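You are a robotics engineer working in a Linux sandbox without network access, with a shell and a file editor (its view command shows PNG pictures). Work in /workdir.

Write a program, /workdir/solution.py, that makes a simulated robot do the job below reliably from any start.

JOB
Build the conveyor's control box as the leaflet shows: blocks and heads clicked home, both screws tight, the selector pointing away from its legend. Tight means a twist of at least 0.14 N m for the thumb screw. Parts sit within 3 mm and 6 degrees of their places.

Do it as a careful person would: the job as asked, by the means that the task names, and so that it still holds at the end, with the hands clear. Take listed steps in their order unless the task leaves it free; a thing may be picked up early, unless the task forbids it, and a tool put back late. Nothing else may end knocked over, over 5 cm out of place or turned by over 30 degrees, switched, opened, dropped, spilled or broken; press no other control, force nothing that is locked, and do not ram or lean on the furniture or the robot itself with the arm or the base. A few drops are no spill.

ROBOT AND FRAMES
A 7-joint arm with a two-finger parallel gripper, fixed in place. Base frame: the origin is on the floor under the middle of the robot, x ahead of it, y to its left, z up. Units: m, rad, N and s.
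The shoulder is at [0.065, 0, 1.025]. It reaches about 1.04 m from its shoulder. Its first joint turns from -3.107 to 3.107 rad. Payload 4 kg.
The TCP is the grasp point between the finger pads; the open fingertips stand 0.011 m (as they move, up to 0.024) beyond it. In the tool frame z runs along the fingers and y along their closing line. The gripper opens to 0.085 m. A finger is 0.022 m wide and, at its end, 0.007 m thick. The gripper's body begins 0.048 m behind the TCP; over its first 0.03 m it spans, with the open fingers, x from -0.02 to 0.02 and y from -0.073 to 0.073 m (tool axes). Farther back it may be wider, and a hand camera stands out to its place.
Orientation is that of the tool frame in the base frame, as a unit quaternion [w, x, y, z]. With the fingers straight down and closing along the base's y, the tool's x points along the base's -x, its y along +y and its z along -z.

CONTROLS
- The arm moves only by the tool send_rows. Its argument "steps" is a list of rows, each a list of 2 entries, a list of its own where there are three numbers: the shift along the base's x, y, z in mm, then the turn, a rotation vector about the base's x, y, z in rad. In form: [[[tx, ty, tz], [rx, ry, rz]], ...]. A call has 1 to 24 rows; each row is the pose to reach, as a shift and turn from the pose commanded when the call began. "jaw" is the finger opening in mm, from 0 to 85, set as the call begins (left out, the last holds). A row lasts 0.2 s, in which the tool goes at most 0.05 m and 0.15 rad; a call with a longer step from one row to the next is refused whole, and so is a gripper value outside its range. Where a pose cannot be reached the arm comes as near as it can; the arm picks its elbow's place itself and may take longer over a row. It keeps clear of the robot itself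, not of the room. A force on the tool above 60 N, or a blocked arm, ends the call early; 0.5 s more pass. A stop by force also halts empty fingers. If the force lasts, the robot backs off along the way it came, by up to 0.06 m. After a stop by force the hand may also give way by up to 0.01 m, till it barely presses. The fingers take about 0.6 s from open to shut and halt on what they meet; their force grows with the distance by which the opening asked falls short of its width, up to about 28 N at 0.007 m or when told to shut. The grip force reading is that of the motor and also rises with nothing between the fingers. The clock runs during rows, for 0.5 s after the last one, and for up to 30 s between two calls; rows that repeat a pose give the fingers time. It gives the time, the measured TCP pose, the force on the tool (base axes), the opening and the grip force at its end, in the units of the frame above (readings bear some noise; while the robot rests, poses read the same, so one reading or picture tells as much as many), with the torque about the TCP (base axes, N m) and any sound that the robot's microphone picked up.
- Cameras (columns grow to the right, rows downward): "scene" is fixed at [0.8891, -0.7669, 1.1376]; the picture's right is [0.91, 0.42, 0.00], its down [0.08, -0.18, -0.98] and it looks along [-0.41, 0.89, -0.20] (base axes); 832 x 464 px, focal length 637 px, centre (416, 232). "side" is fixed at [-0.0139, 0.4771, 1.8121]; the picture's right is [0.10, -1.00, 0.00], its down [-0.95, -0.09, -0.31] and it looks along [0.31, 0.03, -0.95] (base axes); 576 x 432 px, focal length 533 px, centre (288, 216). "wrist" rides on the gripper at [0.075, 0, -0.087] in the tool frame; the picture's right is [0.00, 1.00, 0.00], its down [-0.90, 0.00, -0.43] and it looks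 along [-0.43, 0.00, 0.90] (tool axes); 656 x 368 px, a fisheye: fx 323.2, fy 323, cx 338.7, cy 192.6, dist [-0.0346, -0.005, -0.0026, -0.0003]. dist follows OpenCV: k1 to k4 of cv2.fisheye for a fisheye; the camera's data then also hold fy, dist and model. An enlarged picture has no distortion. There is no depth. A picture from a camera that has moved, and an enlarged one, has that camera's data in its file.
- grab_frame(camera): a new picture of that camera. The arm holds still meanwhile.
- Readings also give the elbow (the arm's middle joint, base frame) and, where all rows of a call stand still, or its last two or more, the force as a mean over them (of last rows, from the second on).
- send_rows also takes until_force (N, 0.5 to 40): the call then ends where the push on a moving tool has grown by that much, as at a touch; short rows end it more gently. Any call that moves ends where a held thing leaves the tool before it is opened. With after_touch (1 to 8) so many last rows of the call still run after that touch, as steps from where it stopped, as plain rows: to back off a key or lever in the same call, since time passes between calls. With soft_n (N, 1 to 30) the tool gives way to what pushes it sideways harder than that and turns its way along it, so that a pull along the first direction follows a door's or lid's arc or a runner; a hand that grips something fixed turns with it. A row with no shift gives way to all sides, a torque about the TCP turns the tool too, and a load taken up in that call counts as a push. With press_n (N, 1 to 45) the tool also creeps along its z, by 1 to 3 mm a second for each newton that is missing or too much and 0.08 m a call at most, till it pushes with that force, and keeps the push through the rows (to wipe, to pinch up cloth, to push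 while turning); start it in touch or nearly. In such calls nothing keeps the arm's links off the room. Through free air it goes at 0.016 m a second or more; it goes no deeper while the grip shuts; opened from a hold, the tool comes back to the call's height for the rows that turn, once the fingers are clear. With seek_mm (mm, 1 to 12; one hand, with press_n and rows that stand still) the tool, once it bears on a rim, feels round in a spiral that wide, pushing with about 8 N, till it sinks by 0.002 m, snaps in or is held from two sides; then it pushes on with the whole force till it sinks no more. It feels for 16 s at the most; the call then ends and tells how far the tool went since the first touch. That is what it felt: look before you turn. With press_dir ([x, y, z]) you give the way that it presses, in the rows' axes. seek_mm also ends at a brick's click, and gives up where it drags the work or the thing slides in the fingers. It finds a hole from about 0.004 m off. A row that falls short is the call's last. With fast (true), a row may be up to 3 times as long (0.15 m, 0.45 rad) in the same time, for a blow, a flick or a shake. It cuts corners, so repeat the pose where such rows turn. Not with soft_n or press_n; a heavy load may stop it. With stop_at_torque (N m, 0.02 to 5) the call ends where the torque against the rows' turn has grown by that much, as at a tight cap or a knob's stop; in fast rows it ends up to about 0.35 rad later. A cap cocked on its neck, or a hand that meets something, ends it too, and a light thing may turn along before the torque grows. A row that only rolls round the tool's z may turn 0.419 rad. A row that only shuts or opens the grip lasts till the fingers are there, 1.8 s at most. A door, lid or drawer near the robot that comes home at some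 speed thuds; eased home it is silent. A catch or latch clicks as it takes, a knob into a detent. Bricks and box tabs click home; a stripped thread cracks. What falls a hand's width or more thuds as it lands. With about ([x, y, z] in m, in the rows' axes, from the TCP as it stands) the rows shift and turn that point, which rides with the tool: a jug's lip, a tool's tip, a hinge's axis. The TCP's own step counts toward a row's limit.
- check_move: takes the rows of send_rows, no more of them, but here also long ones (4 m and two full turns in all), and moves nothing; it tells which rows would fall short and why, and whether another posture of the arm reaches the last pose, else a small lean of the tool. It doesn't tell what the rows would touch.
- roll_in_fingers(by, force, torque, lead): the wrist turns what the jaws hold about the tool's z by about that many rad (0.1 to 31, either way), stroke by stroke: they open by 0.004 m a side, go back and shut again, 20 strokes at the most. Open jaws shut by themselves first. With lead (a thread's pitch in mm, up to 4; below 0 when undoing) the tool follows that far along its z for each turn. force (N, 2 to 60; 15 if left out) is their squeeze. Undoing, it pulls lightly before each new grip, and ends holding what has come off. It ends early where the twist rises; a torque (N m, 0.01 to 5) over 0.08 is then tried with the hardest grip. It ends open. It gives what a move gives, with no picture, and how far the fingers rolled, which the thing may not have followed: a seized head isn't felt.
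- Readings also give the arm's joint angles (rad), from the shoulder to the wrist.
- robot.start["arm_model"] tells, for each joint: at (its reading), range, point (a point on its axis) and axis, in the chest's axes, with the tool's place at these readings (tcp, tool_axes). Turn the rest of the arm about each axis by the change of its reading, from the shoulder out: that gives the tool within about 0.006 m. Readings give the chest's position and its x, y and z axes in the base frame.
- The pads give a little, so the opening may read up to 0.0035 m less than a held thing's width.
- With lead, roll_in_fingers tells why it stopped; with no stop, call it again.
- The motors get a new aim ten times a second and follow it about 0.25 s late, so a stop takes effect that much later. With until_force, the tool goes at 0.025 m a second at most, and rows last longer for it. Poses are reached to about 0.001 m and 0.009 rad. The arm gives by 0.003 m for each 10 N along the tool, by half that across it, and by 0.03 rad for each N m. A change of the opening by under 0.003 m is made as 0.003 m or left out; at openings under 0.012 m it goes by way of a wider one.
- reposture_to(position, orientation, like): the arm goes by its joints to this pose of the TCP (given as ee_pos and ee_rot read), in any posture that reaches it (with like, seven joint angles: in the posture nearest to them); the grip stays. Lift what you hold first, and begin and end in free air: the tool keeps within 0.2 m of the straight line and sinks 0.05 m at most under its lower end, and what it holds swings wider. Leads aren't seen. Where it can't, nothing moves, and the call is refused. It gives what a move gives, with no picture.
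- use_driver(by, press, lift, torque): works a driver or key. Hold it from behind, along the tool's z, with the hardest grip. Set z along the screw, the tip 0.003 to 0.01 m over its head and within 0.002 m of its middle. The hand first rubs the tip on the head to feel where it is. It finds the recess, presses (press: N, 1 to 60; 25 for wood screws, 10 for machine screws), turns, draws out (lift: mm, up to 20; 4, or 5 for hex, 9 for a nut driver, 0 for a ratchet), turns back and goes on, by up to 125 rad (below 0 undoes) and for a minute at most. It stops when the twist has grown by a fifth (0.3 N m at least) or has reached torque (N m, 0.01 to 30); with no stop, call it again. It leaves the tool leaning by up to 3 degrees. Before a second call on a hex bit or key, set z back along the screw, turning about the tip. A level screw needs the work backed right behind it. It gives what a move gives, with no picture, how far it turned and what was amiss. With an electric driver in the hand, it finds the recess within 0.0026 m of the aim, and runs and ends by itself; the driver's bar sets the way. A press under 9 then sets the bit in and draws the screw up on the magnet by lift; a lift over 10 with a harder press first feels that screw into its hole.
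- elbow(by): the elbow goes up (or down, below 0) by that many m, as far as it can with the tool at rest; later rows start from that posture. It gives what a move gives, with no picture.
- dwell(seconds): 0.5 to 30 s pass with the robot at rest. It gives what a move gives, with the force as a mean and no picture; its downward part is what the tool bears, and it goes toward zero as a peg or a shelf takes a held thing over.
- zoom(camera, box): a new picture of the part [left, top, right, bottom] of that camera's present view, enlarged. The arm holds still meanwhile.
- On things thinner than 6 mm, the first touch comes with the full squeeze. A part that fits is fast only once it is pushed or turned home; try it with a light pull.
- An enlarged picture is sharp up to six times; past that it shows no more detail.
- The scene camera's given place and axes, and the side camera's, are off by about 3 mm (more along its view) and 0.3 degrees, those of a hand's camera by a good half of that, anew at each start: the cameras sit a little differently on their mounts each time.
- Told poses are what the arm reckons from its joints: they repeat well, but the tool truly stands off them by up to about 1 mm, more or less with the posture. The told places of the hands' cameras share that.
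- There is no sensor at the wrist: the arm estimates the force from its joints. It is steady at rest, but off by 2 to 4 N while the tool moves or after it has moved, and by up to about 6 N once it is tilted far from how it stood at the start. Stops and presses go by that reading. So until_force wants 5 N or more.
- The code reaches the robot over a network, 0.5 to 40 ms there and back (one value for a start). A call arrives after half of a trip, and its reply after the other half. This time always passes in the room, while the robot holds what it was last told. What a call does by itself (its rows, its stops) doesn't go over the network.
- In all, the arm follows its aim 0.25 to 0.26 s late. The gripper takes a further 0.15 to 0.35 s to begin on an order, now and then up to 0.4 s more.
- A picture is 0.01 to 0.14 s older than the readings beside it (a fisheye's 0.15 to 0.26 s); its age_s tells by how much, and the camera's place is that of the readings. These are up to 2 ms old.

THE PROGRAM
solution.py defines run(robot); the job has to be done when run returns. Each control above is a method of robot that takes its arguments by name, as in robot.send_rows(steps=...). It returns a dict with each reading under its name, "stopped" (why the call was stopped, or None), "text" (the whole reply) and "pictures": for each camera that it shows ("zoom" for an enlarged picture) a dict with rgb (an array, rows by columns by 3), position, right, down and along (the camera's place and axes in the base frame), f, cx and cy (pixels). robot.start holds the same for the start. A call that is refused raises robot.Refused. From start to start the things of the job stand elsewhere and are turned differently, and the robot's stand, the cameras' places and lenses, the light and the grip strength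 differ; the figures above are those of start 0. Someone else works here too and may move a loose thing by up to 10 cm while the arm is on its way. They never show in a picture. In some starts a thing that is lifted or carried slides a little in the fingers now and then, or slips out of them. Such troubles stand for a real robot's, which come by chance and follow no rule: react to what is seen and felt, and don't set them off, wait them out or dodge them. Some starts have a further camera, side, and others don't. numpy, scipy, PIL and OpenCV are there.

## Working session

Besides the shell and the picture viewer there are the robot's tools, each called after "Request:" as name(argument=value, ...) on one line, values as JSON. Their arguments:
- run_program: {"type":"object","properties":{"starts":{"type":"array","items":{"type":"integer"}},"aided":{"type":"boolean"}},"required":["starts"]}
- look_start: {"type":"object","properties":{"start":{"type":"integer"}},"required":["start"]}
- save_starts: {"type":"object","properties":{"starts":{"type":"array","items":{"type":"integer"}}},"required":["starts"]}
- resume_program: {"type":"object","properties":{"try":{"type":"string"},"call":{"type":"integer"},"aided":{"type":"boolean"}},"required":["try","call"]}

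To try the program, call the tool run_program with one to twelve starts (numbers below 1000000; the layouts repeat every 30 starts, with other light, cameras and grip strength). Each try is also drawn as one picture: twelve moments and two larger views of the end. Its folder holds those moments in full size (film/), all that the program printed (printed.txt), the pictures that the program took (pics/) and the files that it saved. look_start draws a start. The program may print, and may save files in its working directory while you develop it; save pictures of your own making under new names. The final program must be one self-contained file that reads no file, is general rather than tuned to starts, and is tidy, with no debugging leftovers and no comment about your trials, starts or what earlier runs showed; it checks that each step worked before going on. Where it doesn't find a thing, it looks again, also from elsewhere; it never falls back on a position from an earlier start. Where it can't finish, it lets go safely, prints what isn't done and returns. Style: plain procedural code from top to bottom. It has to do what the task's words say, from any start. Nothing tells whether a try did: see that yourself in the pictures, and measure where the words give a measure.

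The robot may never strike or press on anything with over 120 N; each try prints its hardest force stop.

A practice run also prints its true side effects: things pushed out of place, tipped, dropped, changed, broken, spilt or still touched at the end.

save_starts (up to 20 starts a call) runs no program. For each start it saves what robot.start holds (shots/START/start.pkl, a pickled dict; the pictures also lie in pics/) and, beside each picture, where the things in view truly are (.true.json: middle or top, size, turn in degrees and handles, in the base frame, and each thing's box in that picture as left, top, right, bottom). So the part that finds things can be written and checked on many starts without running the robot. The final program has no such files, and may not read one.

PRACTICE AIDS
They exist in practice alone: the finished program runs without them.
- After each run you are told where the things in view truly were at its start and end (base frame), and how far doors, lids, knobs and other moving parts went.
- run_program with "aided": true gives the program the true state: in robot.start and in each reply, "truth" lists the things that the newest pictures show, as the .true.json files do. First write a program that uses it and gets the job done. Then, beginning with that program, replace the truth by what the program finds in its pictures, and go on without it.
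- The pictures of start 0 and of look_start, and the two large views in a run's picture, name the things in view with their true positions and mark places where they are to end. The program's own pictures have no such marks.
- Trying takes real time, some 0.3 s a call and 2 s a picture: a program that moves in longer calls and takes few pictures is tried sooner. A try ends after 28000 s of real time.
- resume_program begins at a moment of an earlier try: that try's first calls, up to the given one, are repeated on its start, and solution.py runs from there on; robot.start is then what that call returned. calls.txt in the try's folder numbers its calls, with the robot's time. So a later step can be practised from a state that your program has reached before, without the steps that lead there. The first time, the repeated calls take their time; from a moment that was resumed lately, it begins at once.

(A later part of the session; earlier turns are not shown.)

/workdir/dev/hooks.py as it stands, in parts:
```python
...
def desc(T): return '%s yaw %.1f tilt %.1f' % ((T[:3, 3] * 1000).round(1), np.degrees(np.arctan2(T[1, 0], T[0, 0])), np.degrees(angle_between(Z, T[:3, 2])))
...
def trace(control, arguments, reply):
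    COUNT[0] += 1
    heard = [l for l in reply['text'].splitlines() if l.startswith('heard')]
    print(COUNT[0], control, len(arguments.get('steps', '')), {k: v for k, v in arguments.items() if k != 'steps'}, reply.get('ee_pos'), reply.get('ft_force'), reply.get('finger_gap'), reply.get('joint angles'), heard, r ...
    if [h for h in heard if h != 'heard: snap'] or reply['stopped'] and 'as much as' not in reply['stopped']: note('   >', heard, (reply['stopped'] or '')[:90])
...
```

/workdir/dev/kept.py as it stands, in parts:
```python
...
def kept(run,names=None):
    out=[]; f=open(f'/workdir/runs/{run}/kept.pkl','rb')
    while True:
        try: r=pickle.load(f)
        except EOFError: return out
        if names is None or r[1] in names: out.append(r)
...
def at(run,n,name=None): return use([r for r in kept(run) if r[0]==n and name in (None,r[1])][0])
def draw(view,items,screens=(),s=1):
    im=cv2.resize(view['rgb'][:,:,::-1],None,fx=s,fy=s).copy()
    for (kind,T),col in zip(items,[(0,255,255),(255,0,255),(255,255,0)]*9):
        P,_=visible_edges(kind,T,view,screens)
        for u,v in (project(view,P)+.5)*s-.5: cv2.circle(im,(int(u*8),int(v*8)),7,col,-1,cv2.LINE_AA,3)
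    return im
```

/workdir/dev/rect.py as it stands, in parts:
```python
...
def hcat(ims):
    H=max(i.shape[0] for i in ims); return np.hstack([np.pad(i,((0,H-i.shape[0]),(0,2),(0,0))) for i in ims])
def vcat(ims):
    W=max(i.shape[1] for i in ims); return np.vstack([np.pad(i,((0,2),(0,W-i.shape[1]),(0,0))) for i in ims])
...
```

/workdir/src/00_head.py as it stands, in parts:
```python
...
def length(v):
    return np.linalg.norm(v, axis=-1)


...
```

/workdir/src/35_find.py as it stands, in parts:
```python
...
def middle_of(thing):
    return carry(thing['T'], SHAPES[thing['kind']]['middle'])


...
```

View /workdir/pics/a.png

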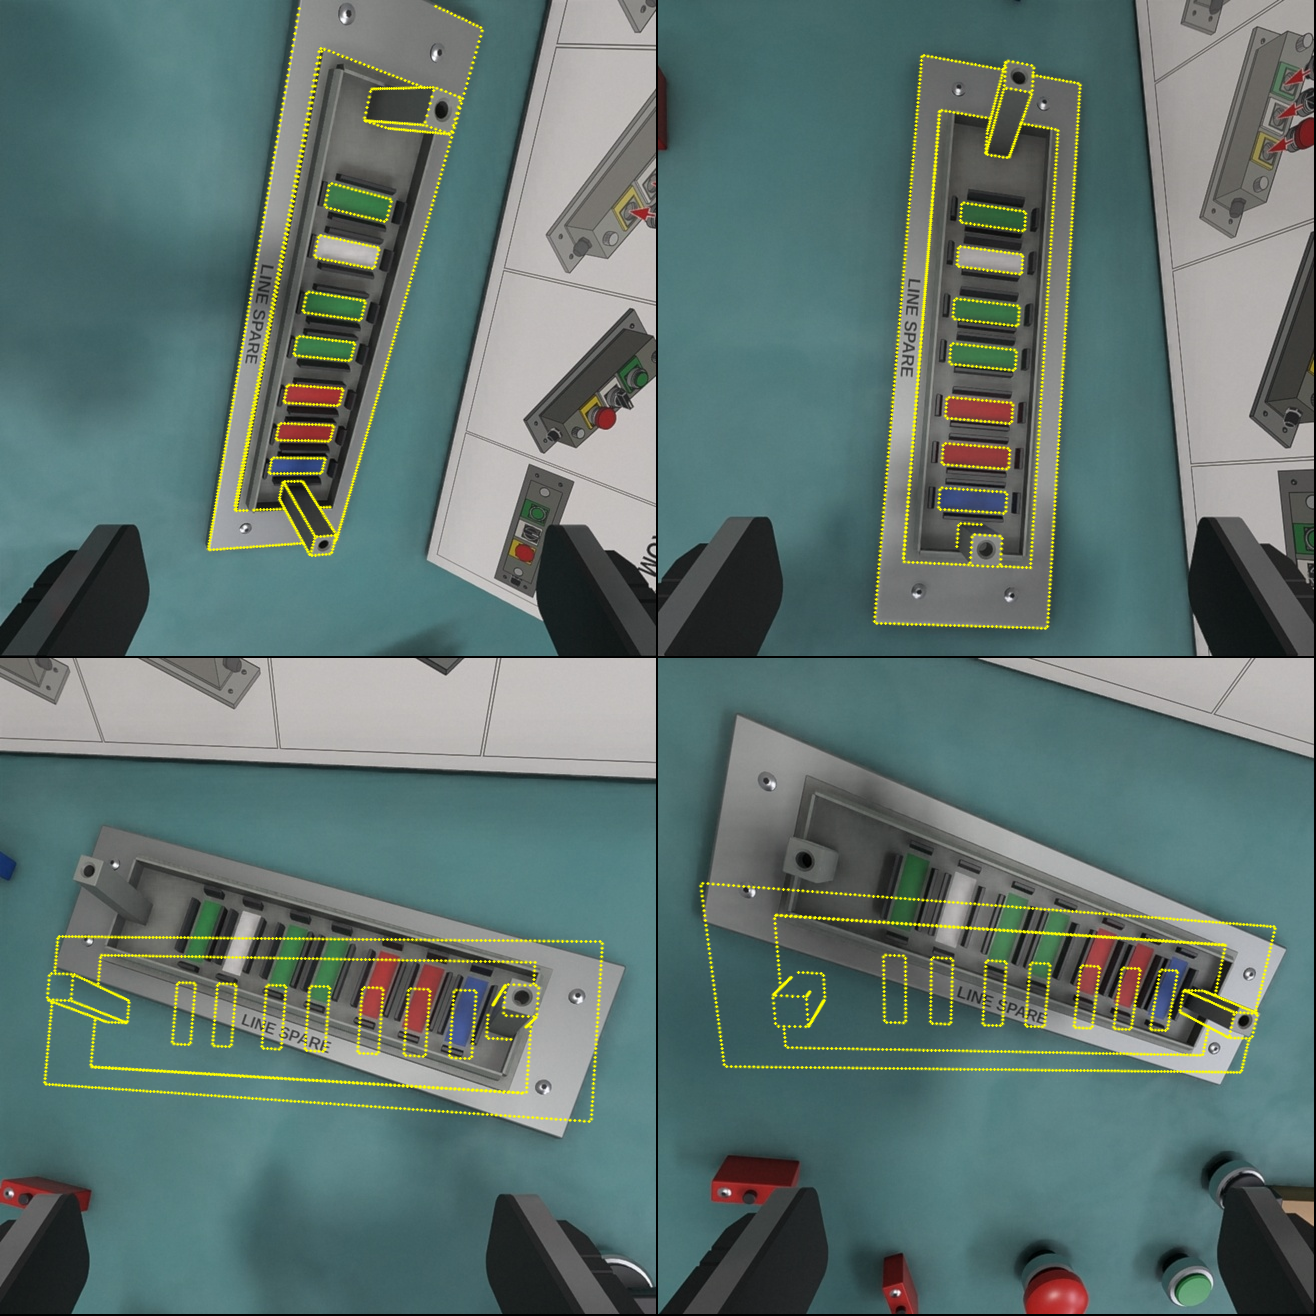

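```bash
cd /workdir; awk '$1>=385' runs/018_start26/log.txt | cut -c1-420 | head -40
```

```text
405 survey [('leaflet', '[543.5 643.2 741.9] yaw -50.6 tilt 60.0', 62904), ('base', '[421.8 532.2 739.9] yaw -37.6 tilt 0.0', 30164), ('drilled rack', '[606.7 226.8 739.9] yaw 135.0 tilt 0.0', 12049), ('slotted rack', '[242.9 724.8 739.9] yaw 150.3 tilt 0.0', 12974), ('mushroom head', '[375.2 406.5 739.9] yaw -4.0 tilt 0.0', 1835), ('white plate', '[ 44.1 706.8 739.9] yaw -134.5 tilt 0.0', 879), ('yellow plate', '[24
409 identify base [419.8 531.9 739.9] yaw 141.8 tilt 0.0 0.64
413 identify screw [458.2 215.9 737.6] yaw -49.7 tilt 0.0 0.31
413    searched [('screw', '[460.4 214.3 736.1] yaw -1.9 tilt 0.0', 0.31, 315), ('screw', '[458.  197.2 743.2] yaw 21.2 tilt 46.9', 0.3, 318), ('screw', '[455.  200.5 736.2] yaw 15.7 tilt 38.8', 0.31, 310), ('screw', '[458.2 215.9 737.6] yaw -49.7 tilt 0.0', 0.31, 269)]
413 find: the screw is not where it was
417 identify selector head [550.4 137.8 740.8] yaw 123.3 tilt 0.2 0.75
421 identify button head [393.3 289.3 740.2] yaw 84.4 tilt 0.0 0.83
425 identify white plate [ 44.8 705.4 740.7] yaw -134.4 tilt 0.0 0.89
425 find: the white plate is not where it was
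425 find: the white plate is not where it was
430 identify white plate [686.7 160.2 753.7] yaw -45.3 tilt 7.7 0.51
430    searched [('white plate', '[686.  156.7 754.1] yaw -135.3 tilt 9.5', 0.36, -117), ('white plate', '[678.3 151.8 754. ] yaw 134.7 tilt 7.3', 0.5, -132), ('white plate', '[686.7 160.2 753.7] yaw -45.3 tilt 7.7', 0.51, -150), ('white plate', '[678.5 163.9 758. ] yaw 47.7 tilt 11.0', 0.22, -160)]
430 MISHAP no screw is to be seen
430 MISHAP send_rows was refused: 85.3 is not a number from 0 to 85
430 MISHAP send_rows was refused: 85.3 is not a number from 0 to 85
430 MISHAP send_rows was refused: 85.3 is not a number from 0 to 85
430 MISHAP send_rows was refused: 85.3 is not a number from 0 to 85
430 MISHAP send_rows was refused: 85.3 is not a number from 0 to 85
430 MISHAP send_rows was refused: 85.3 is not a number from 0 to 85
```

```bash
cd /workdir; awk '$1>=68 && $1<=190' runs/018_start18/log.txt | cut -c1-200 | head -70
```

```text
68 before grip [-0.19 -0.04  0.  ] 0.87
71 gripped 36.0 43.3 [0.2, 0.0, 0.7] [ 0.03 -0.2  -0.13]
74 in hand [-0.05 -0.    0.32] -0.2 0.64 0.64 moved 0.3
74 base [-0.3  0.2] 0.38 0.83
76 touch [ 0.17 -0.16  1.1 ] [-1.0, 0.4, 0.1]
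77 pressed {} [ 0.47 -0.06 -0.2 ] [-2.5, -5.7, 24.0] 1
81 ==== step 2 green block real 262 s cpu 43 s clock 176.3
85 identify green block [ 50.2 611.8 740.3] yaw -47.8 tilt 0.0 0.86
85 seated? [-317.2  -78.1  -12.3] yaw -0.5 tilt 0.0
85 plan 0.18 width 36/50 lean 0.0 roll 0.72 False
87 before grip [ 0.12  0.13 -0.  ] 0.86
90 gripped 36.0 44.1 [-0.7, 0.0, 1.8] [0.1  0.33 0.46]
92    > [] stopped in row 4: the held thing left the tool; the commanded pose is now the measured one
92 MISHAP stopped in row 4: the held thing left the tool; the commanded pose is now the measured one
101 identify base [330.3 423.4 740.6] yaw -47.6 tilt 0.0 0.77
105 identify green block [ 50.  611.5 741.3] yaw -47.4 tilt 0.0 0.74
105 seated? [-316.9  -80.1  -11.8] yaw 0.2 tilt 0.0
105 plan 0.18 width 36/50 lean 0.0 roll 0.73 False
107 before grip [-0.02  0.25 -0.  ] 0.82
112 gripped 36.0 44.1 [-0.3, 0.3, 0.7] [ 0.14  0.03 -0.29]
115 in hand [-0.69 -0.    4.31] -1.4 0.64 0.5 moved 4.5
115 base [-0.45 -0.2 ] 0.0 0.79
117 in hand [ 0.06 -0.   -0.62] 0.2 0.65 0.65 moved 0.6
117 base [0.53 0.37] -0.03 0.81
121 touch [0.15 0.3  1.  ] [-0.8, 0.0, 0.5]
122 pressed {} [-0.15 -0.1  -0.5 ] [-5.1, -5.8, 24.1] 1
126 ==== step 3 green block real 340 s cpu 54 s clock 253.2
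130 identify green block [-52.1 723.2 740.7] yaw -82.6 tilt 0.0 0.8
130 seated? [-490.3  -80.5  -12.3] yaw -35.0 tilt 0.0
130 plan 0.3 width 36/50 lean 0.07 roll -0.02 False
132 before grip [ 0.14 -0.33 -0.  ] 0.86
136 gripped 36.0 43.9 [0.5, 0.1, -0.7] [ 0.16  0.19 -0.07]
139 in hand [ 0.15 -0.   -0.27] 0.5 0.69 0.69 moved 0.4
139 base [-0.05 -0.29] 0.03 0.79
142 touch [-0.02  0.23  0.95] [-0.1, -0.6, 0.9]
143 pressed {} [ 0.28  0.03 -0.35] [-3.9, -6.7, 24.4] 1
147 ==== step 4 red block real 373 s cpu 57 s clock 291.1
151 identify red block [272.8 824.7 740.6] yaw -9.2 tilt 0.0 0.86
151 seated? [-372.   228.3  -12.6] yaw 38.3 tilt 0.0
151 MISHAP the red block cannot be grasped
157 identify base [330.2 423.1 740.4] yaw -47.6 tilt 0.0 0.79
161 identify red block [272.8 824.5 741. ] yaw -9.2 tilt 0.0 0.83
161 seated? [-372.1  228.3  -12. ] yaw 38.4 tilt 0.0
161 MISHAP the red block cannot be grasped
167 identify base [330.2 423.3 740.6] yaw -47.6 tilt 0.0 0.77
171 identify red block [272.6 824.7 740.7] yaw -9.3 tilt 0.0 0.84
171 seated? [-372.4  228.   -12.5] yaw 38.3 tilt 0.0
171 MISHAP the red block cannot be grasped
177 identify base [330.3 423.4 740.5] yaw -47.6 tilt 0.0 0.76
181 identify red block [272.9 824.8 740.6] yaw -9.2 tilt 0.0 0.85
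181 seated? [-372.3  228.2  -12.6] yaw 38.4 tilt 0.0
181 MISHAP the red block cannot be grasped
187 identify base [330.2 423.5 740.6] yaw -47.6 tilt 0.0 0.77
```

```bash
cd /workdir; cat > /tmp/a.py <<'E'
exec(open('dev/kept.py').read())
views,thing,others=at('018_start18',151,'inspect')
ims=[draw(v,[(t['kind'],t['T']) for t in [thing]+others if length(middle_of(t)-middle_of(thing))<0.2],s=1) for v in views]
print([(t['kind'],desc(t['T']),t['score']) for t in [thing]+others if length(middle_of(t)-middle_of(thing))<0.25])
rs=[r for r in kept('018_start26',['inspect']) if r[0]>300]
print([(r[0],r[2][1]['kind']) for r in rs])
views,thing,others=at('018_start26',413,'inspect')
ims2=[draw(v,[(thing['kind'],thing['T'])]) for v in views]
cv2.imwrite('pics/a.png',vcat([hcat(ims),hcat(ims2)]))
E
python3 /tmp/a.py; awk '$1>=300 && $1<=385' runs/018_start26/log.txt | cut -c1-300 | tail -32
```

```text
[('red block', '[272.62 825.38 740.07] yaw -9.69 tilt 0.0', np.float64(949.871086411958)), ('slotted rack', '[151.66 709.93 740.07] yaw -45.54 tilt 0.0', np.float64(11323.113809265524)), ('yellow plate', '[189.94 666.79 761.07] yaw 1.86 tilt 7.4', np.float64(1358.161578128101)), ('green plate', '[206.63 605.19 747.39] yaw 32.41 tilt 9.1', np.float64(1192.6774699085486)), ('terminal block', '[234.01 754.   740.07] yaw 164.90 tilt 0.0', np.float64(865.0696952907001))]
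[(320, 'screw'), (339, 'screw'), (366, 'base'), (370, 'screw'), (374, 'white plate'), (379, 'selector head'), (383, 'button head'), (383, 'white plate'), (383, 'white plate'), (383, 'white plate'), (383, 'white plate'), (383, 'white plate'), (409, 'base'), (413, 'screw'), (417, 'selector head'), (421, 'button head'), (425, 'white plate'), (425, 'white plate'), (425, 'white plate'), (430, 'white plate')]
302 stroke 18.7 [ 2.12 -2.57  0.03] None
306 stroke 18.7 [ 2.32 -2.47 -0.48] None
310 base [ 0.06 -0.09] -0.14 0.64
313    > [] the twist at the wrist rose to the torque asked for
313 rolled ['fingers rolled: 5.812'] the twist at the wrist rose to the torque asked for
316 base [-0.35  0.1 ] -0.15 0.58
316 seen at [ 0.   0.  -0.7] yaw -0.0 tilt 0.2 0.33
316 ==== step 9 screw real 677 s cpu 76 s clock 623.6
320 identify screw [601.7 346.7 736.4] yaw -48.1 tilt 0.0 0.51
320    searched [('screw', '[601.7 346.6 768.3] yaw 36.5 tilt 179.5', 0.77, 272), ('screw', '[601.7 346.7 736.4] yaw -48.1 tilt 0.0', 0.51, 359), ('screw', '[601.7 346.7 736.4] yaw -167.1 tilt 0.0', 0.51, 334), ('screw', '[594.6 362.3 738.1] yaw -74.8 tilt 43.8', 0.34, 366)]
320 seated? [-354.4   33.5  -29.5] yaw -105.2 tilt 179.6
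320 plan 5.31 width 18/25 lean 1.13 roll -1.16 [455.9 193.1 748.9] yaw -8.4 tilt 89.8
322 before grip [ 0.27 -0.23  0.  ] 0.75
326 gripped 18.0 28.1 [0.7, -2.9, 1.7] [-0.4   0.49  0.37]
330 in hand [-0.14  0.   -0.29] 0.5 0.77 0.77 moved 0.3
332 touch [-0.04  0.09  1.44] [1.3, -1.8, 1.9]
339 identify screw [457.  194.3 749.8] yaw -7.6 tilt 89.5 0.55
339    searched [('screw', '[458.  198.2 740.9] yaw -9.6 tilt 42.6', 0.28, 358), ('screw', '[457.  194.3 749.8] yaw -7.6 tilt 89.5', 0.55, 204), ('screw', '[457.8 199.4 738.9] yaw 94.0 tilt 39.3', 0.27, 338), ('screw', '[460.8 215.2 741.3] yaw 1.0 tilt 0.0', 0.34, 260)]
339 find: the screw is not where it was
362 survey [('leaflet', '[545.3 652.4 741.9] yaw -46.9 tilt 60.0', 68188), ('base', '[422.3 530.5 739.9] yaw -37.8 tilt 0.0', 29778), ('drilled rack', '[609.5 225.8 739.9] yaw -45.4 tilt 0.0', 12224), ('slotted rack', '[242.8 725.2 739.9] yaw 150.7 tilt 0.0', 11940), ('mushroom head', '[375.3 406.2 
366 identify base [419.8 531.6 740.2] yaw 141.7 tilt 0.0 0.6
370 identify screw [460.3 215.1 735.6] yaw 0.2 tilt 3.4 0.34
370    searched [('screw', '[455.2 200.5 736.7] yaw 103.2 tilt 39.6', 0.31, 318), ('screw', '[460.3 215.1 735.6] yaw 0.2 tilt 3.4', 0.34, 292), ('screw', '[460.8 214.7 737.1] yaw -178.7 tilt 0.0', 0.31, 291), ('screw', '[455.5 199.2 739.1] yaw -100.1 tilt 43.2', 0.3, 292)]
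370 find: the screw is not where it was
374 identify white plate [ 45.  705.5 740.1] yaw -134.4 tilt 0.0 0.86
379 identify selector head [550.4 137.7 740.7] yaw 123.3 tilt 0.3 0.77
383 identify button head [393.4 289.3 739.8] yaw -55.5 tilt 0.0 0.81
383 find: the white plate is not where it was
383 find: the white plate is not where it was
383 find: the white plate is not where it was
383 find: the white plate is not where it was
383 find: the white plate is not where it was
```

View /workdir/pics/a.png

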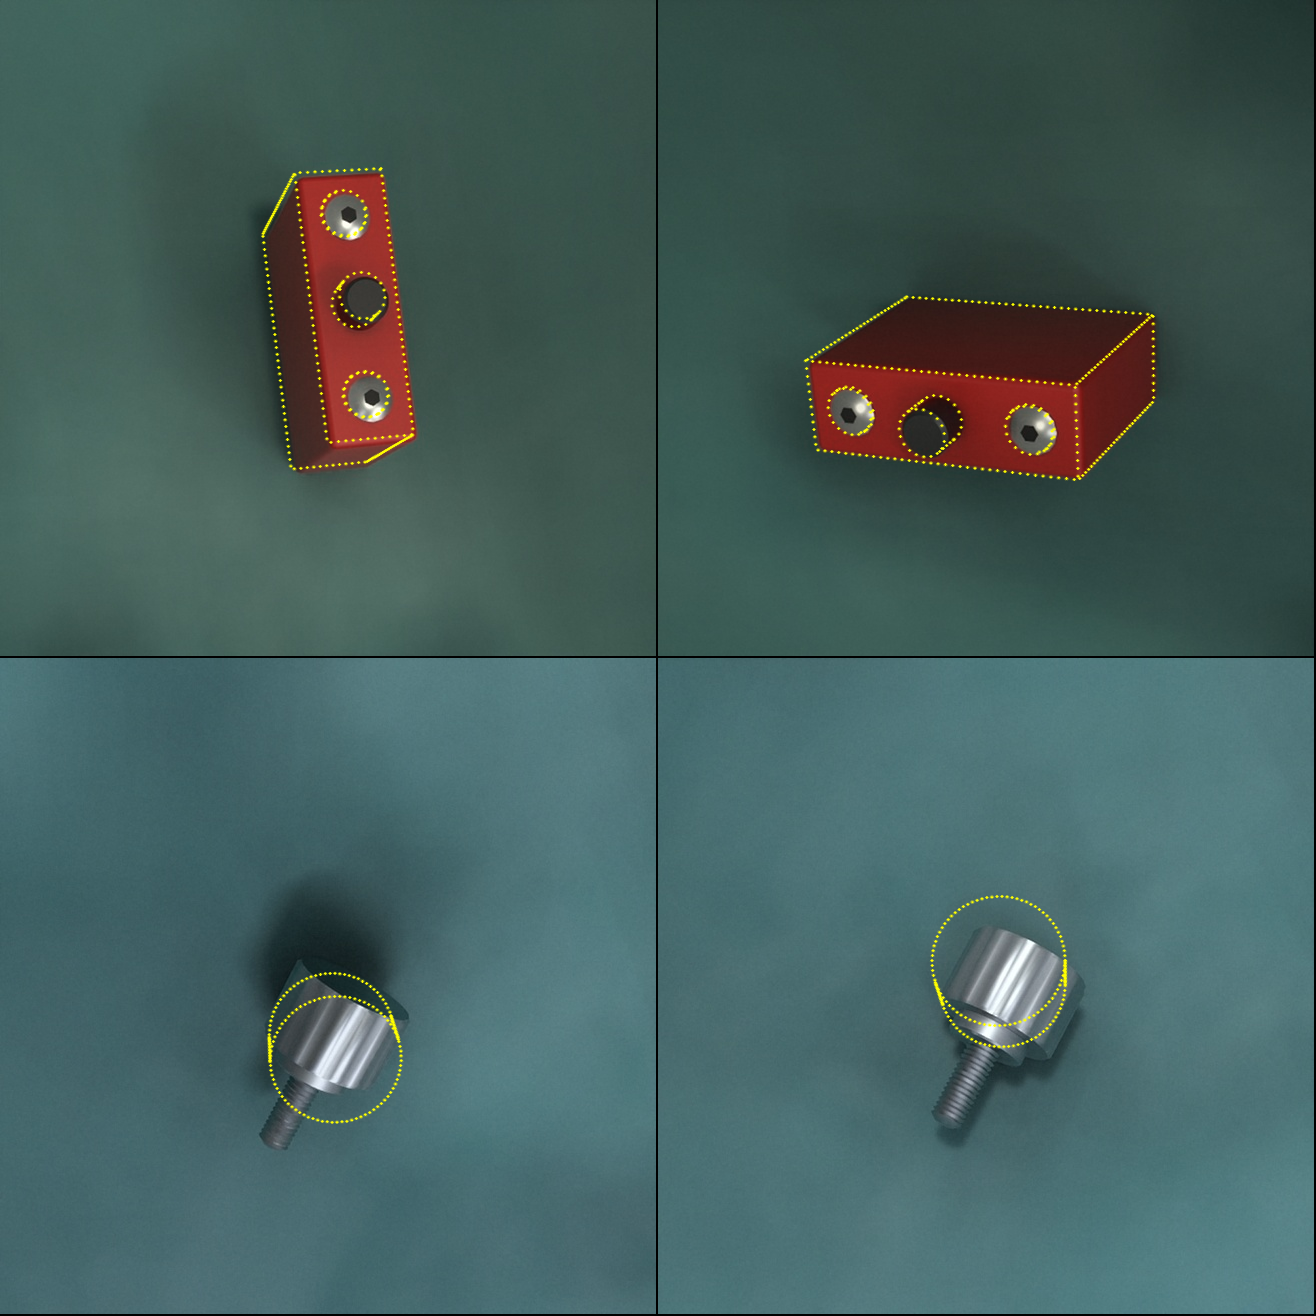

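```bash
cd /workdir; grep -n -B7 -A2 "MISHAP" runs/018_start3/log.txt | cut -d- -f2- | cut -c1-190 | head -70; sed -n 180,190p runs/018_start3/trace.txt | cut -c1-330
```

```text
173 ==== step 6 terminal block real 417 s cpu 73 s clock 325.7
177 identify terminal block [136.9 543.2 768.1] yaw 151.9 tilt 179.8 0.9
177 seated? [ -30.9 -190.5   15.2] yaw -82.5 tilt 179.8
177 plan 2.56 width 12/26 lean 0.82 roll -0.6 [152.7 539.9 758.3] yaw 31.9 tilt 90.2
179 before grip [-0.34 -0.22  0.  ] 0.9
182 gripped 12.0 30.3 [1.3, -1.2, 1.2] [0.15 0.1  0.27]
185    > [] stopped in row 2: the arm was blocked (upper arm on something outside); the commanded pose
71:185 MISHAP stopped in row 2: the arm was blocked (upper arm on something outside); the commanded pose is now the measured one
186    > [] stopped in row 7: the arm was blocked (upper arm on something outside); the commanded pose
187    > [] stopped in row 6: the arm was blocked (upper arm on something outside); the commanded pose
-
479 seated? [ 0. -0.  0.] yaw -0.4 tilt 0.2
479 ==== step 11 white plate real 1035 s cpu 145 s clock 1019.8
483 identify white plate [428.2 630.9 741.1] yaw 32.2 tilt 0.0 0.85
483 seated? [-190.7   -4.   -65.1] yaw 157.8 tilt 0.0
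483 plan 1.41 width 47/61 lean 0.07 roll 2.65 False
486 before grip [-0.08 -0.23 -0.  ] 0.92
495 gripped 0.0 22.9 [-0.4, -0.7, 4.5] [0.33 0.59 1.02]
200:495 MISHAP the white plate is not in the fingers
505 identify base [320.7 473.2 739.8] yaw -125.6 tilt 0.0 0.65
509 identify white plate [433.6 621.9 740.4] yaw -146.8 tilt 0.0 0.06
180 send_rows 3 {} [0.1196, 0.5114, 0.7855] [1.4, 0.4, 0.7] 0.026 [1.011, 1.25, -1.079, 2.272, 2.295, 1.529, -2.36] [] None
181 send_rows 6 {'until_force': 10} [0.1302, 0.5307, 0.7652] [1.4, -1.3, 1.2] 0.026 [0.986, 1.286, -1.044, 2.203, 2.342, 1.468, -2.309] [] None
182 send_rows 2 {'jaw': 0.0} [0.1302, 0.5307, 0.7652] [1.3, -1.2, 1.2] 0.012 [0.986, 1.286, -1.044, 2.203, 2.342, 1.468, -2.309] [] None
183 send_rows 5 {} [0.1301, 0.5307, 0.785] [1.4, 0.4, -0.9] 0.012 [0.976, 1.239, -1.079, 2.21, 2.292, 1.456, -2.288] [] None
184 send_rows 24 {} [0.1531, 0.5417, 0.8516] [1.8, -1.0, -0.5] 0.012 [0.763, 2.14, -2.613, 1.96, 2.056, 1.897, -3.06] [] None
185 send_rows 7 {} [0.1551, 0.5429, 0.854] [1.0, -1.5, -1.0] 0.012 [0.771, 2.14, -2.632, 1.96, 2.066, 1.911, -3.065] [] stopped in row 2: the arm was blocked (upper arm on something outside); the commanded pose is now the measured one
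186 send_rows 9 {} [0.1499, 0.547, 0.8542] [0.8, -1.0, 0.8] 0.012 [0.768, 2.136, -2.599, 1.972, 2.079, 1.881, -3.058] [] stopped in row 7: the arm was blocked (upper arm on something outside); the commanded pose is now the measured one
187 send_rows 24 {'until_force': 6} [0.1453, 0.5506, 0.8442] [1.1, -1.4, 0.7] 0.012 [0.723, 2.138, -2.508, 1.977, 2.077, 1.803, -3.054] [] stopped in row 6: the arm was blocked (upper arm on something outside); the commanded pose is now the measured one
188 send_rows 2 {} [0.1453, 0.5506, 0.8442] [1.0, -1.5, 0.6] 0.012 [0.723, 2.138, -2.508, 1.977, 2.077, 1.803, -3.054] [] None
189 send_rows 2 {'jaw': 20.0} [0.1451, 0.5508, 0.8441] [1.0, -1.6, 0.7] 0.02 [0.723, 2.138, -2.506, 1.979, 2.079, 1.803, -3.054] [] None
190 send_rows 6 {} [0.16, 0.5231, 0.8761] [0.9, -0.6, -0.8] 0.02 [0.777, 2.119, -2.698, 2.025, 2.037, 1.984, -3.058] [] None
```

```bash
cd /workdir; grep -B4 "MISHAP" runs/018_start4/log.txt | cut -c1-150 | head -90
```

```text
45 identify green block [623.5 329.3 740. ] yaw -157.1 tilt 0.0 0.75
45 seated? [  -7.6 -194.6  -12.1] yaw 23.9 tilt 0.0
45 plan 0.13 width 36/50 lean 0.0 roll -0.13 False
47 before grip [ 0.63 -2.67 -0.  ] 0.79
47 MISHAP the green block has been moved
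--
150    searched [('red block', '[535.6 229.7 739.6] yaw 141.0 tilt 0.7', 0.86, 829), ('red block', '[535.6 229.7 739.6] yaw -39.0 tilt 0.7', 0.85, 829
150 seated? [-15.  -96.  -12.4] yaw -36.7 tilt 0.7
150 plan 0.16 width 36/50 lean 0.01 roll -1.12 False
152 before grip [-2.31 -1.16 -0.  ] 0.88
152 MISHAP the red block has been moved
--
313 base [-0.37  0.4 ] -0.8 0.46
317    > [] the twist at the wrist rose to the torque asked for
317 rolled ['fingers rolled: 5.149'] the twist at the wrist rose to the torque asked for
320 base [0.34 0.28] -0.37 0.26
320 MISHAP the base has been moved
326 identify base [554.4 132.  739.7] yaw 179.2 tilt 0.5 0.67
329 base [-0.2  -0.31] 0.21 0.3
329 MISHAP the base has been moved
--
376 base [0.13 0.25] 0.18 0.69
376 seen at [-0.   0.1  0.3] yaw 0.0 tilt 0.4 0.75
376 seated? [-0.   0.1  0.3] yaw 0.0 tilt 0.4
378 base [-0.25 -0.46] -0.88 0.29
378 MISHAP the base has been moved
--
426 base [-0.23  0.61] 1.0 0.36
430    > [] the twist at the wrist rose to the torque asked for
430 rolled ['fingers rolled: 5.166'] the twist at the wrist rose to the torque asked for
433 base [0.13 0.35] 0.21 0.35
433 MISHAP the base has been moved
439 identify base [554.2 131.7 740. ] yaw 179.2 tilt 0.0 0.62
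442 base [-0.36 -0.62] -0.93 0.2
442 MISHAP the base has been moved
--
456 base [0.09 0.63] 1.05 0.36
459    > [] the twist at the wrist rose to the torque asked for
459 rolled ['fingers rolled: 4.067'] the twist at the wrist rose to the torque asked for
462 base [0.26 0.39] 0.55 0.27
462 MISHAP the base has been moved
468 identify base [555.2 131.7 738.9] yaw 179.5 tilt 0.0 0.57
471 base [-0.34 -0.45] -0.95 0.35
471 MISHAP the base has been moved
--
499 before grip [ 0.78 -0.48 -0.  ] 0.78
509 gripped 46.8 23.9 [1.6, -0.6, -1.7] [-0.03  0.51 -0.85]
512 in hand [-0.01  0.   -0.02] -0.4 0.41 0.41 moved 0.1
512 base [ 0.11 -0.01] -0.06 0.25
512 MISHAP the base has been moved
--
541 table touch [-0.9  -0.03] [0.2, 1.0, 0.4]
542 gripped 46.8 23.4 [0.1, 1.3, 1.8] [ 0.17 -0.24 -1.22]
545 in hand [ 0.03 -0.   -0.36] 0.8 0.45 0.45 moved 0.6
545 base [0.31 0.38] -0.54 0.34
545 MISHAP the base has been moved
--
721 before grip [-0.11 -0.47 -0.  ] 0.32
724 gripped 32.8 23.4 [2.0, 1.2, 0.2] [-0.43  0.06  0.07]
728 in hand [0.07 0.   0.87] 0.4 0.41 0.41 moved 1.0
728 base [-0.27 -1.22] -0.38 0.29
728 MISHAP the base has been moved
```

```bash
cd /workdir; sed -n 168,200p runs/018_start3/trace.txt | grep -v zoom | cut -c1-175; cat > /tmp/a.py <<'E'
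import re,glob,numpy as np
np.set_printoptions(precision=2,suppress=True,linewidth=200)
for f in sorted(glob.glob('runs/018_*/trace.txt')):
    q=[eval(m) for m in re.findall(r'\[(?:-?[\d.]+, ){6}-?[\d.]+\]',open(f).read())]; q=np.array(q)
    print(f[5:16],len(q),'min',q.min(0),'max',q.max(0),'|q3|>0.8: %d'%(abs(q[:,2])>0.8).sum())
E
python3 /tmp/a.py; python3 -c "
import pickle;s=pickle.load(open('shots/0/start.pkl','rb'));print(s['arm_model'])"
```

```text
168 send_rows 6 {'until_force': 6} [0.2862, 0.4243, 0.789] [0.2, -0.7, 1.9] 0.036 [0.937, 0.745, -0.22, 1.705, 0.223, 0.721, -0.326] [] stopped in row 6: the force on the tool
169 send_rows 8 {'press_dir': [0, 0, -1], 'press_n': 24} [0.286, 0.4241, 0.7879] [-2.0, -6.2, 23.2] 0.036 [0.941, 0.745, -0.216, 1.712, 0.227, 0.709, -0.33] ['heard: snap'] No
170 send_rows 2 {} [0.286, 0.4241, 0.7879] [-2.0, -6.2, 23.1] 0.036 [0.941, 0.745, -0.216, 1.712, 0.227, 0.709, -0.33] [] None
171 send_rows 2 {} [0.2861, 0.4241, 0.7879] [-0.5, -3.1, 11.5] 0.036 [0.941, 0.745, -0.216, 1.714, 0.227, 0.709, -0.328] [] None
172 send_rows 2 {'jaw': 44.0} [0.2861, 0.4242, 0.7879] [0.5, -0.5, 1.4] 0.044 [0.939, 0.744, -0.216, 1.714, 0.225, 0.709, -0.328] [] None
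173 send_rows 6 {} [0.2861, 0.4242, 0.8286] [-0.1, -1.8, 0.2] 0.044 [0.927, 0.674, -0.237, 1.686, 0.206, 0.806, -0.311] [] None
174 send_rows 12 {'jaw': 85.0} [0.1252, 0.4686, 0.8309] [1.4, -1.5, 0.8] 0.0852 [1.546, 0.517, 0.155, 2.306, 0.305, -0.253, -0.321] [] None
176 send_rows 11 {'jaw': 85.0} [0.1338, 0.524, 0.8598] [0.4, -0.2, -0.4] 0.0852 [1.342, 0.724, -0.147, 1.435, 0.11, 1.021, -0.082] [] None
178 send_rows 16 {'jaw': 25.800000000000004} [0.1149, 0.5013, 0.7954] [1.0, -0.1, 0.8] 0.026 [1.021, 1.229, -1.101, 2.304, 2.262, 1.552, -2.379] [] None
180 send_rows 3 {} [0.1196, 0.5114, 0.7855] [1.4, 0.4, 0.7] 0.026 [1.011, 1.25, -1.079, 2.272, 2.295, 1.529, -2.36] [] None
181 send_rows 6 {'until_force': 10} [0.1302, 0.5307, 0.7652] [1.4, -1.3, 1.2] 0.026 [0.986, 1.286, -1.044, 2.203, 2.342, 1.468, -2.309] [] None
182 send_rows 2 {'jaw': 0.0} [0.1302, 0.5307, 0.7652] [1.3, -1.2, 1.2] 0.012 [0.986, 1.286, -1.044, 2.203, 2.342, 1.468, -2.309] [] None
183 send_rows 5 {} [0.1301, 0.5307, 0.785] [1.4, 0.4, -0.9] 0.012 [0.976, 1.239, -1.079, 2.21, 2.292, 1.456, -2.288] [] None
184 send_rows 24 {} [0.1531, 0.5417, 0.8516] [1.8, -1.0, -0.5] 0.012 [0.763, 2.14, -2.613, 1.96, 2.056, 1.897, -3.06] [] None
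185 send_rows 7 {} [0.1551, 0.5429, 0.854] [1.0, -1.5, -1.0] 0.012 [0.771, 2.14, -2.632, 1.96, 2.066, 1.911, -3.065] [] stopped in row 2: the arm was blocked (upper arm on som
186 send_rows 9 {} [0.1499, 0.547, 0.8542] [0.8, -1.0, 0.8] 0.012 [0.768, 2.136, -2.599, 1.972, 2.079, 1.881, -3.058] [] stopped in row 7: the arm was blocked (upper arm on so
187 send_rows 24 {'until_force': 6} [0.1453, 0.5506, 0.8442] [1.1, -1.4, 0.7] 0.012 [0.723, 2.138, -2.508, 1.977, 2.077, 1.803, -3.054] [] stopped in row 6: the arm was blocke
188 send_rows 2 {} [0.1453, 0.5506, 0.8442] [1.0, -1.5, 0.6] 0.012 [0.723, 2.138, -2.508, 1.977, 2.077, 1.803, -3.054] [] None
189 send_rows 2 {'jaw': 20.0} [0.1451, 0.5508, 0.8441] [1.0, -1.6, 0.7] 0.02 [0.723, 2.138, -2.506, 1.979, 2.079, 1.803, -3.054] [] None
190 send_rows 6 {} [0.16, 0.5231, 0.8761] [0.9, -0.6, -0.8] 0.02 [0.777, 2.119, -2.698, 2.025, 2.037, 1.984, -3.058] [] None
191 send_rows 2 {'jaw': 30.0} [0.1601, 0.5231, 0.8761] [0.8, -0.7, -0.8] 0.03 [0.777, 2.119, -2.698, 2.025, 2.035, 1.984, -3.058] [] None
192 send_rows 5 {} [0.161, 0.5238, 0.8961] [1.3, -0.7, -1.0] 0.03 [0.827, 2.08, -2.773, 2.007, 2.033, 2.051, -3.063] [] None
193 send_rows 18 {'jaw': 85.0} [0.2342, 0.5121, 0.9154] [0.6, -0.8, -0.4] 0.0852 [1.026, 1.223, -1.424, 1.211, 1.489, 2.051, -2.473] [] None
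195 send_rows 11 {'jaw': 85.0} [0.3199, 0.465, 0.9438] [-0.5, -1.3, -1.0] 0.0852 [0.435, 1.124, -1.595, 1.367, 1.14, 1.627, -2.178] [] None
197 send_rows 12 {'jaw': 85.0} [0.1091, 0.5381, 0.9301] [0.8, -1.2, -0.3] 0.0852 [0.819, 1.065, -1.553, 1.606, 1.304, 1.45, -2.454] [] None
199 send_rows 11 {'jaw': 85.0} [0.075, 0.5823, 0.9124] [0.0, -1.2, -1.7] 0.0852 [1.466, 1.18, -1.066, 0.77, 1.222, 1.958, -2.033] [] None
018_start0/ 690 min [-0.66  0.07 -1.68  0.33 -2.3  -1.02 -2.06] max [2.62 1.38 1.79 2.42 1.23 2.01 2.92] |q3|>0.8: 199
018_start18 147 min [-0.03 -0.04 -0.6   0.48 -1.28 -0.13 -1.75] max [2.19 1.26 1.69 2.41 0.77 2.04 2.91] |q3|>0.8: 8
018_start23 498 min [-1.03 -0.08 -1.2   0.37 -0.94 -0.37 -2.36] max [1.55 1.35 1.52 2.46 1.01 2.   2.8 ] |q3|>0.8: 121
018_start25 36 min [-0.65  0.15 -1.1   0.4  -0.7   0.48 -2.18] max [1.47 1.21 0.52 1.77 0.66 1.95 2.67] |q3|>0.8: 1
018_start26 317 min [-0.65  0.13 -1.26  0.35 -1.    0.04 -2.28] max [2.04 1.54 1.34 2.08 0.96 1.98 2.65] |q3|>0.8: 78
018_start3/ 532 min [-0.4   0.06 -2.77  0.38 -0.98 -0.25 -3.06] max [2.18 2.14 1.51 2.39 2.54 2.05 2.75] |q3|>0.8: 146
018_start4/ 622 min [-1.06  0.06 -1.23  0.44 -0.98 -0.3  -1.77] max [1.46 1.36 1.6  2.46 1.   1.96 2.74] |q3|>0.8: 58
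018_start9/ 479 min [-1.01 -0.07 -2.17  0.34 -0.9  -0.29 -2.4 ] max [2.35 1.45 1.4  2.43 2.9  2.05 2.86] |q3|>0.8: 179
{'at': [1.62263, 0.15062, 0.00279, 1.56294, -0.00035, 1.42681, 1.52088], 'range': [[-3.05433, 3.05433], [-2.19911, 2.19911], [-3.05433, 3.05433], [0.03491, 2.53073], [-3.05433, 3.05433], [-2.04204, 2.04204], [-3.05433, 3.05433]], 'point': [[0.06, 0.0, -0.1284], [0.0654, 0.0003, 0.0], [0.0701, 0.0321, 0.208], [0.0621, 0.0634, 0.416], [0.0456, 0.2691, 0.3863], [0.0403, 0.3738, 0.3713], [0.0401, 0.374, 0.2038]], 'axis': [[0.0, 0.0, 1.0], [-0.9987, -0.0519, 0.0], [0.0078, -0.1499, -0.9887], [-0.9988, -0.0491, -0.0004], [0.0485, -0.9886, 0.1423], [-0.9988, -0.049, 0.0], [0.0001, -0.0012, 1.0]], 'slides': [False, False, False, False, False, False, False], 'tcp': [0.0401, 0.3742, 0.0618], 'tool_axes': [[-1.0, 0.0008, 0.0001], [0.0008, 1.0, 0.0012], [-0.0001, 0.0012, -1.0]]}
```

```bash
cd /workdir; for s in 0 23; do grep -B9 -A1 "no place" runs/018_start$s/log.txt | cut -c1-150 | head -32; done; grep -c . runs/018_start*/log.txt; grep -h "travel fell" runs/018*/log.txt | head
```

```text
472 identify green plate [238.2 598.9 742.8] yaw 100.0 tilt 5.1 0.83
472 seated? [140.2 107.1 -63.7] yaw 59.1 tilt 5.1
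472 plan 0.98 width 47/61 lean 0.09 roll 0.45 False
474 before grip [0.16 0.25 0.  ] 0.86
479 gripped 47.3 27.4 [0.7, 0.8, 2.2] [ 0.22  0.17 -0.66]
482 in hand [-0.18 -0.   -0.35] -5.3 0.36 0.36 moved 2.2
482 base [ 0.1  -0.21] 0.03 0.75
484 in hand [ 1.38  0.   -2.83] 6.9 0.55 0.35 moved 5.4
484 base [0.02 0.06] -0.03 0.78
484 MISHAP there is no place for the green plate
494 identify base [238.9 457.5 740.1] yaw 41.0 tilt 0.0 0.65
550 seated? [-283.4    5.1  -66.3] yaw 35.2 tilt 0.0
550 plan 1.01 width 47/61 lean 0.0 roll -1.39 False
552 before grip [-0.04 -0.07  0.  ] 0.84
556 table touch [-0.14 -0.34] [1.1, 0.1, 0.4]
557 gripped 46.9 31.1 [1.2, -0.5, 2.3] [ 0.08 -0.24 -0.17]
560 in hand [-0.14 -0.   -0.34] -4.3 0.45 0.45 moved 1.8
560 base [-0.06 -0.17] 0.05 0.55
562 in hand [ 1.7  -0.   -3.08] 7.4 0.65 0.42 moved 5.9
562 base [-0.08  0.23] 0.06 0.6
562 MISHAP there is no place for the yellow plate
572 identify base [532.4  44.1 739.9] yaw -83.2 tilt 0.0 0.62
runs/018_start0/log.txt:340
runs/018_start18/log.txt:82
runs/018_start23/log.txt:260
runs/018_start25/log.txt:15
runs/018_start26/log.txt:160
runs/018_start3/log.txt:267
runs/018_start4/log.txt:333
runs/018_start9/log.txt:245
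106 travel fell short [0.   0.06]
```

```bash
cd /workdir; cat > /tmp/a.py <<'E'
exec(open('dev/kept.py').read())
ims=[]
for run,n in (('018_start0',482),('018_start0',484),('018_start23',560),('018_start23',562),('018_start4',512),('018_start4',728)):
    view,held,base=at(run,n,'held')
    T=view['tool']@held['H']
    ims.append(cv2.resize(draw(view,[(held['kind'],T),('base',base['T'])],s=1),None,fx=0.8,fy=0.8,interpolation=cv2.INTER_AREA))
cv2.imwrite('pics/a.png',vcat([hcat(ims[:3]),hcat(ims[3:])]))
E
python3 /tmp/a.py
```

```text
(no output)
```

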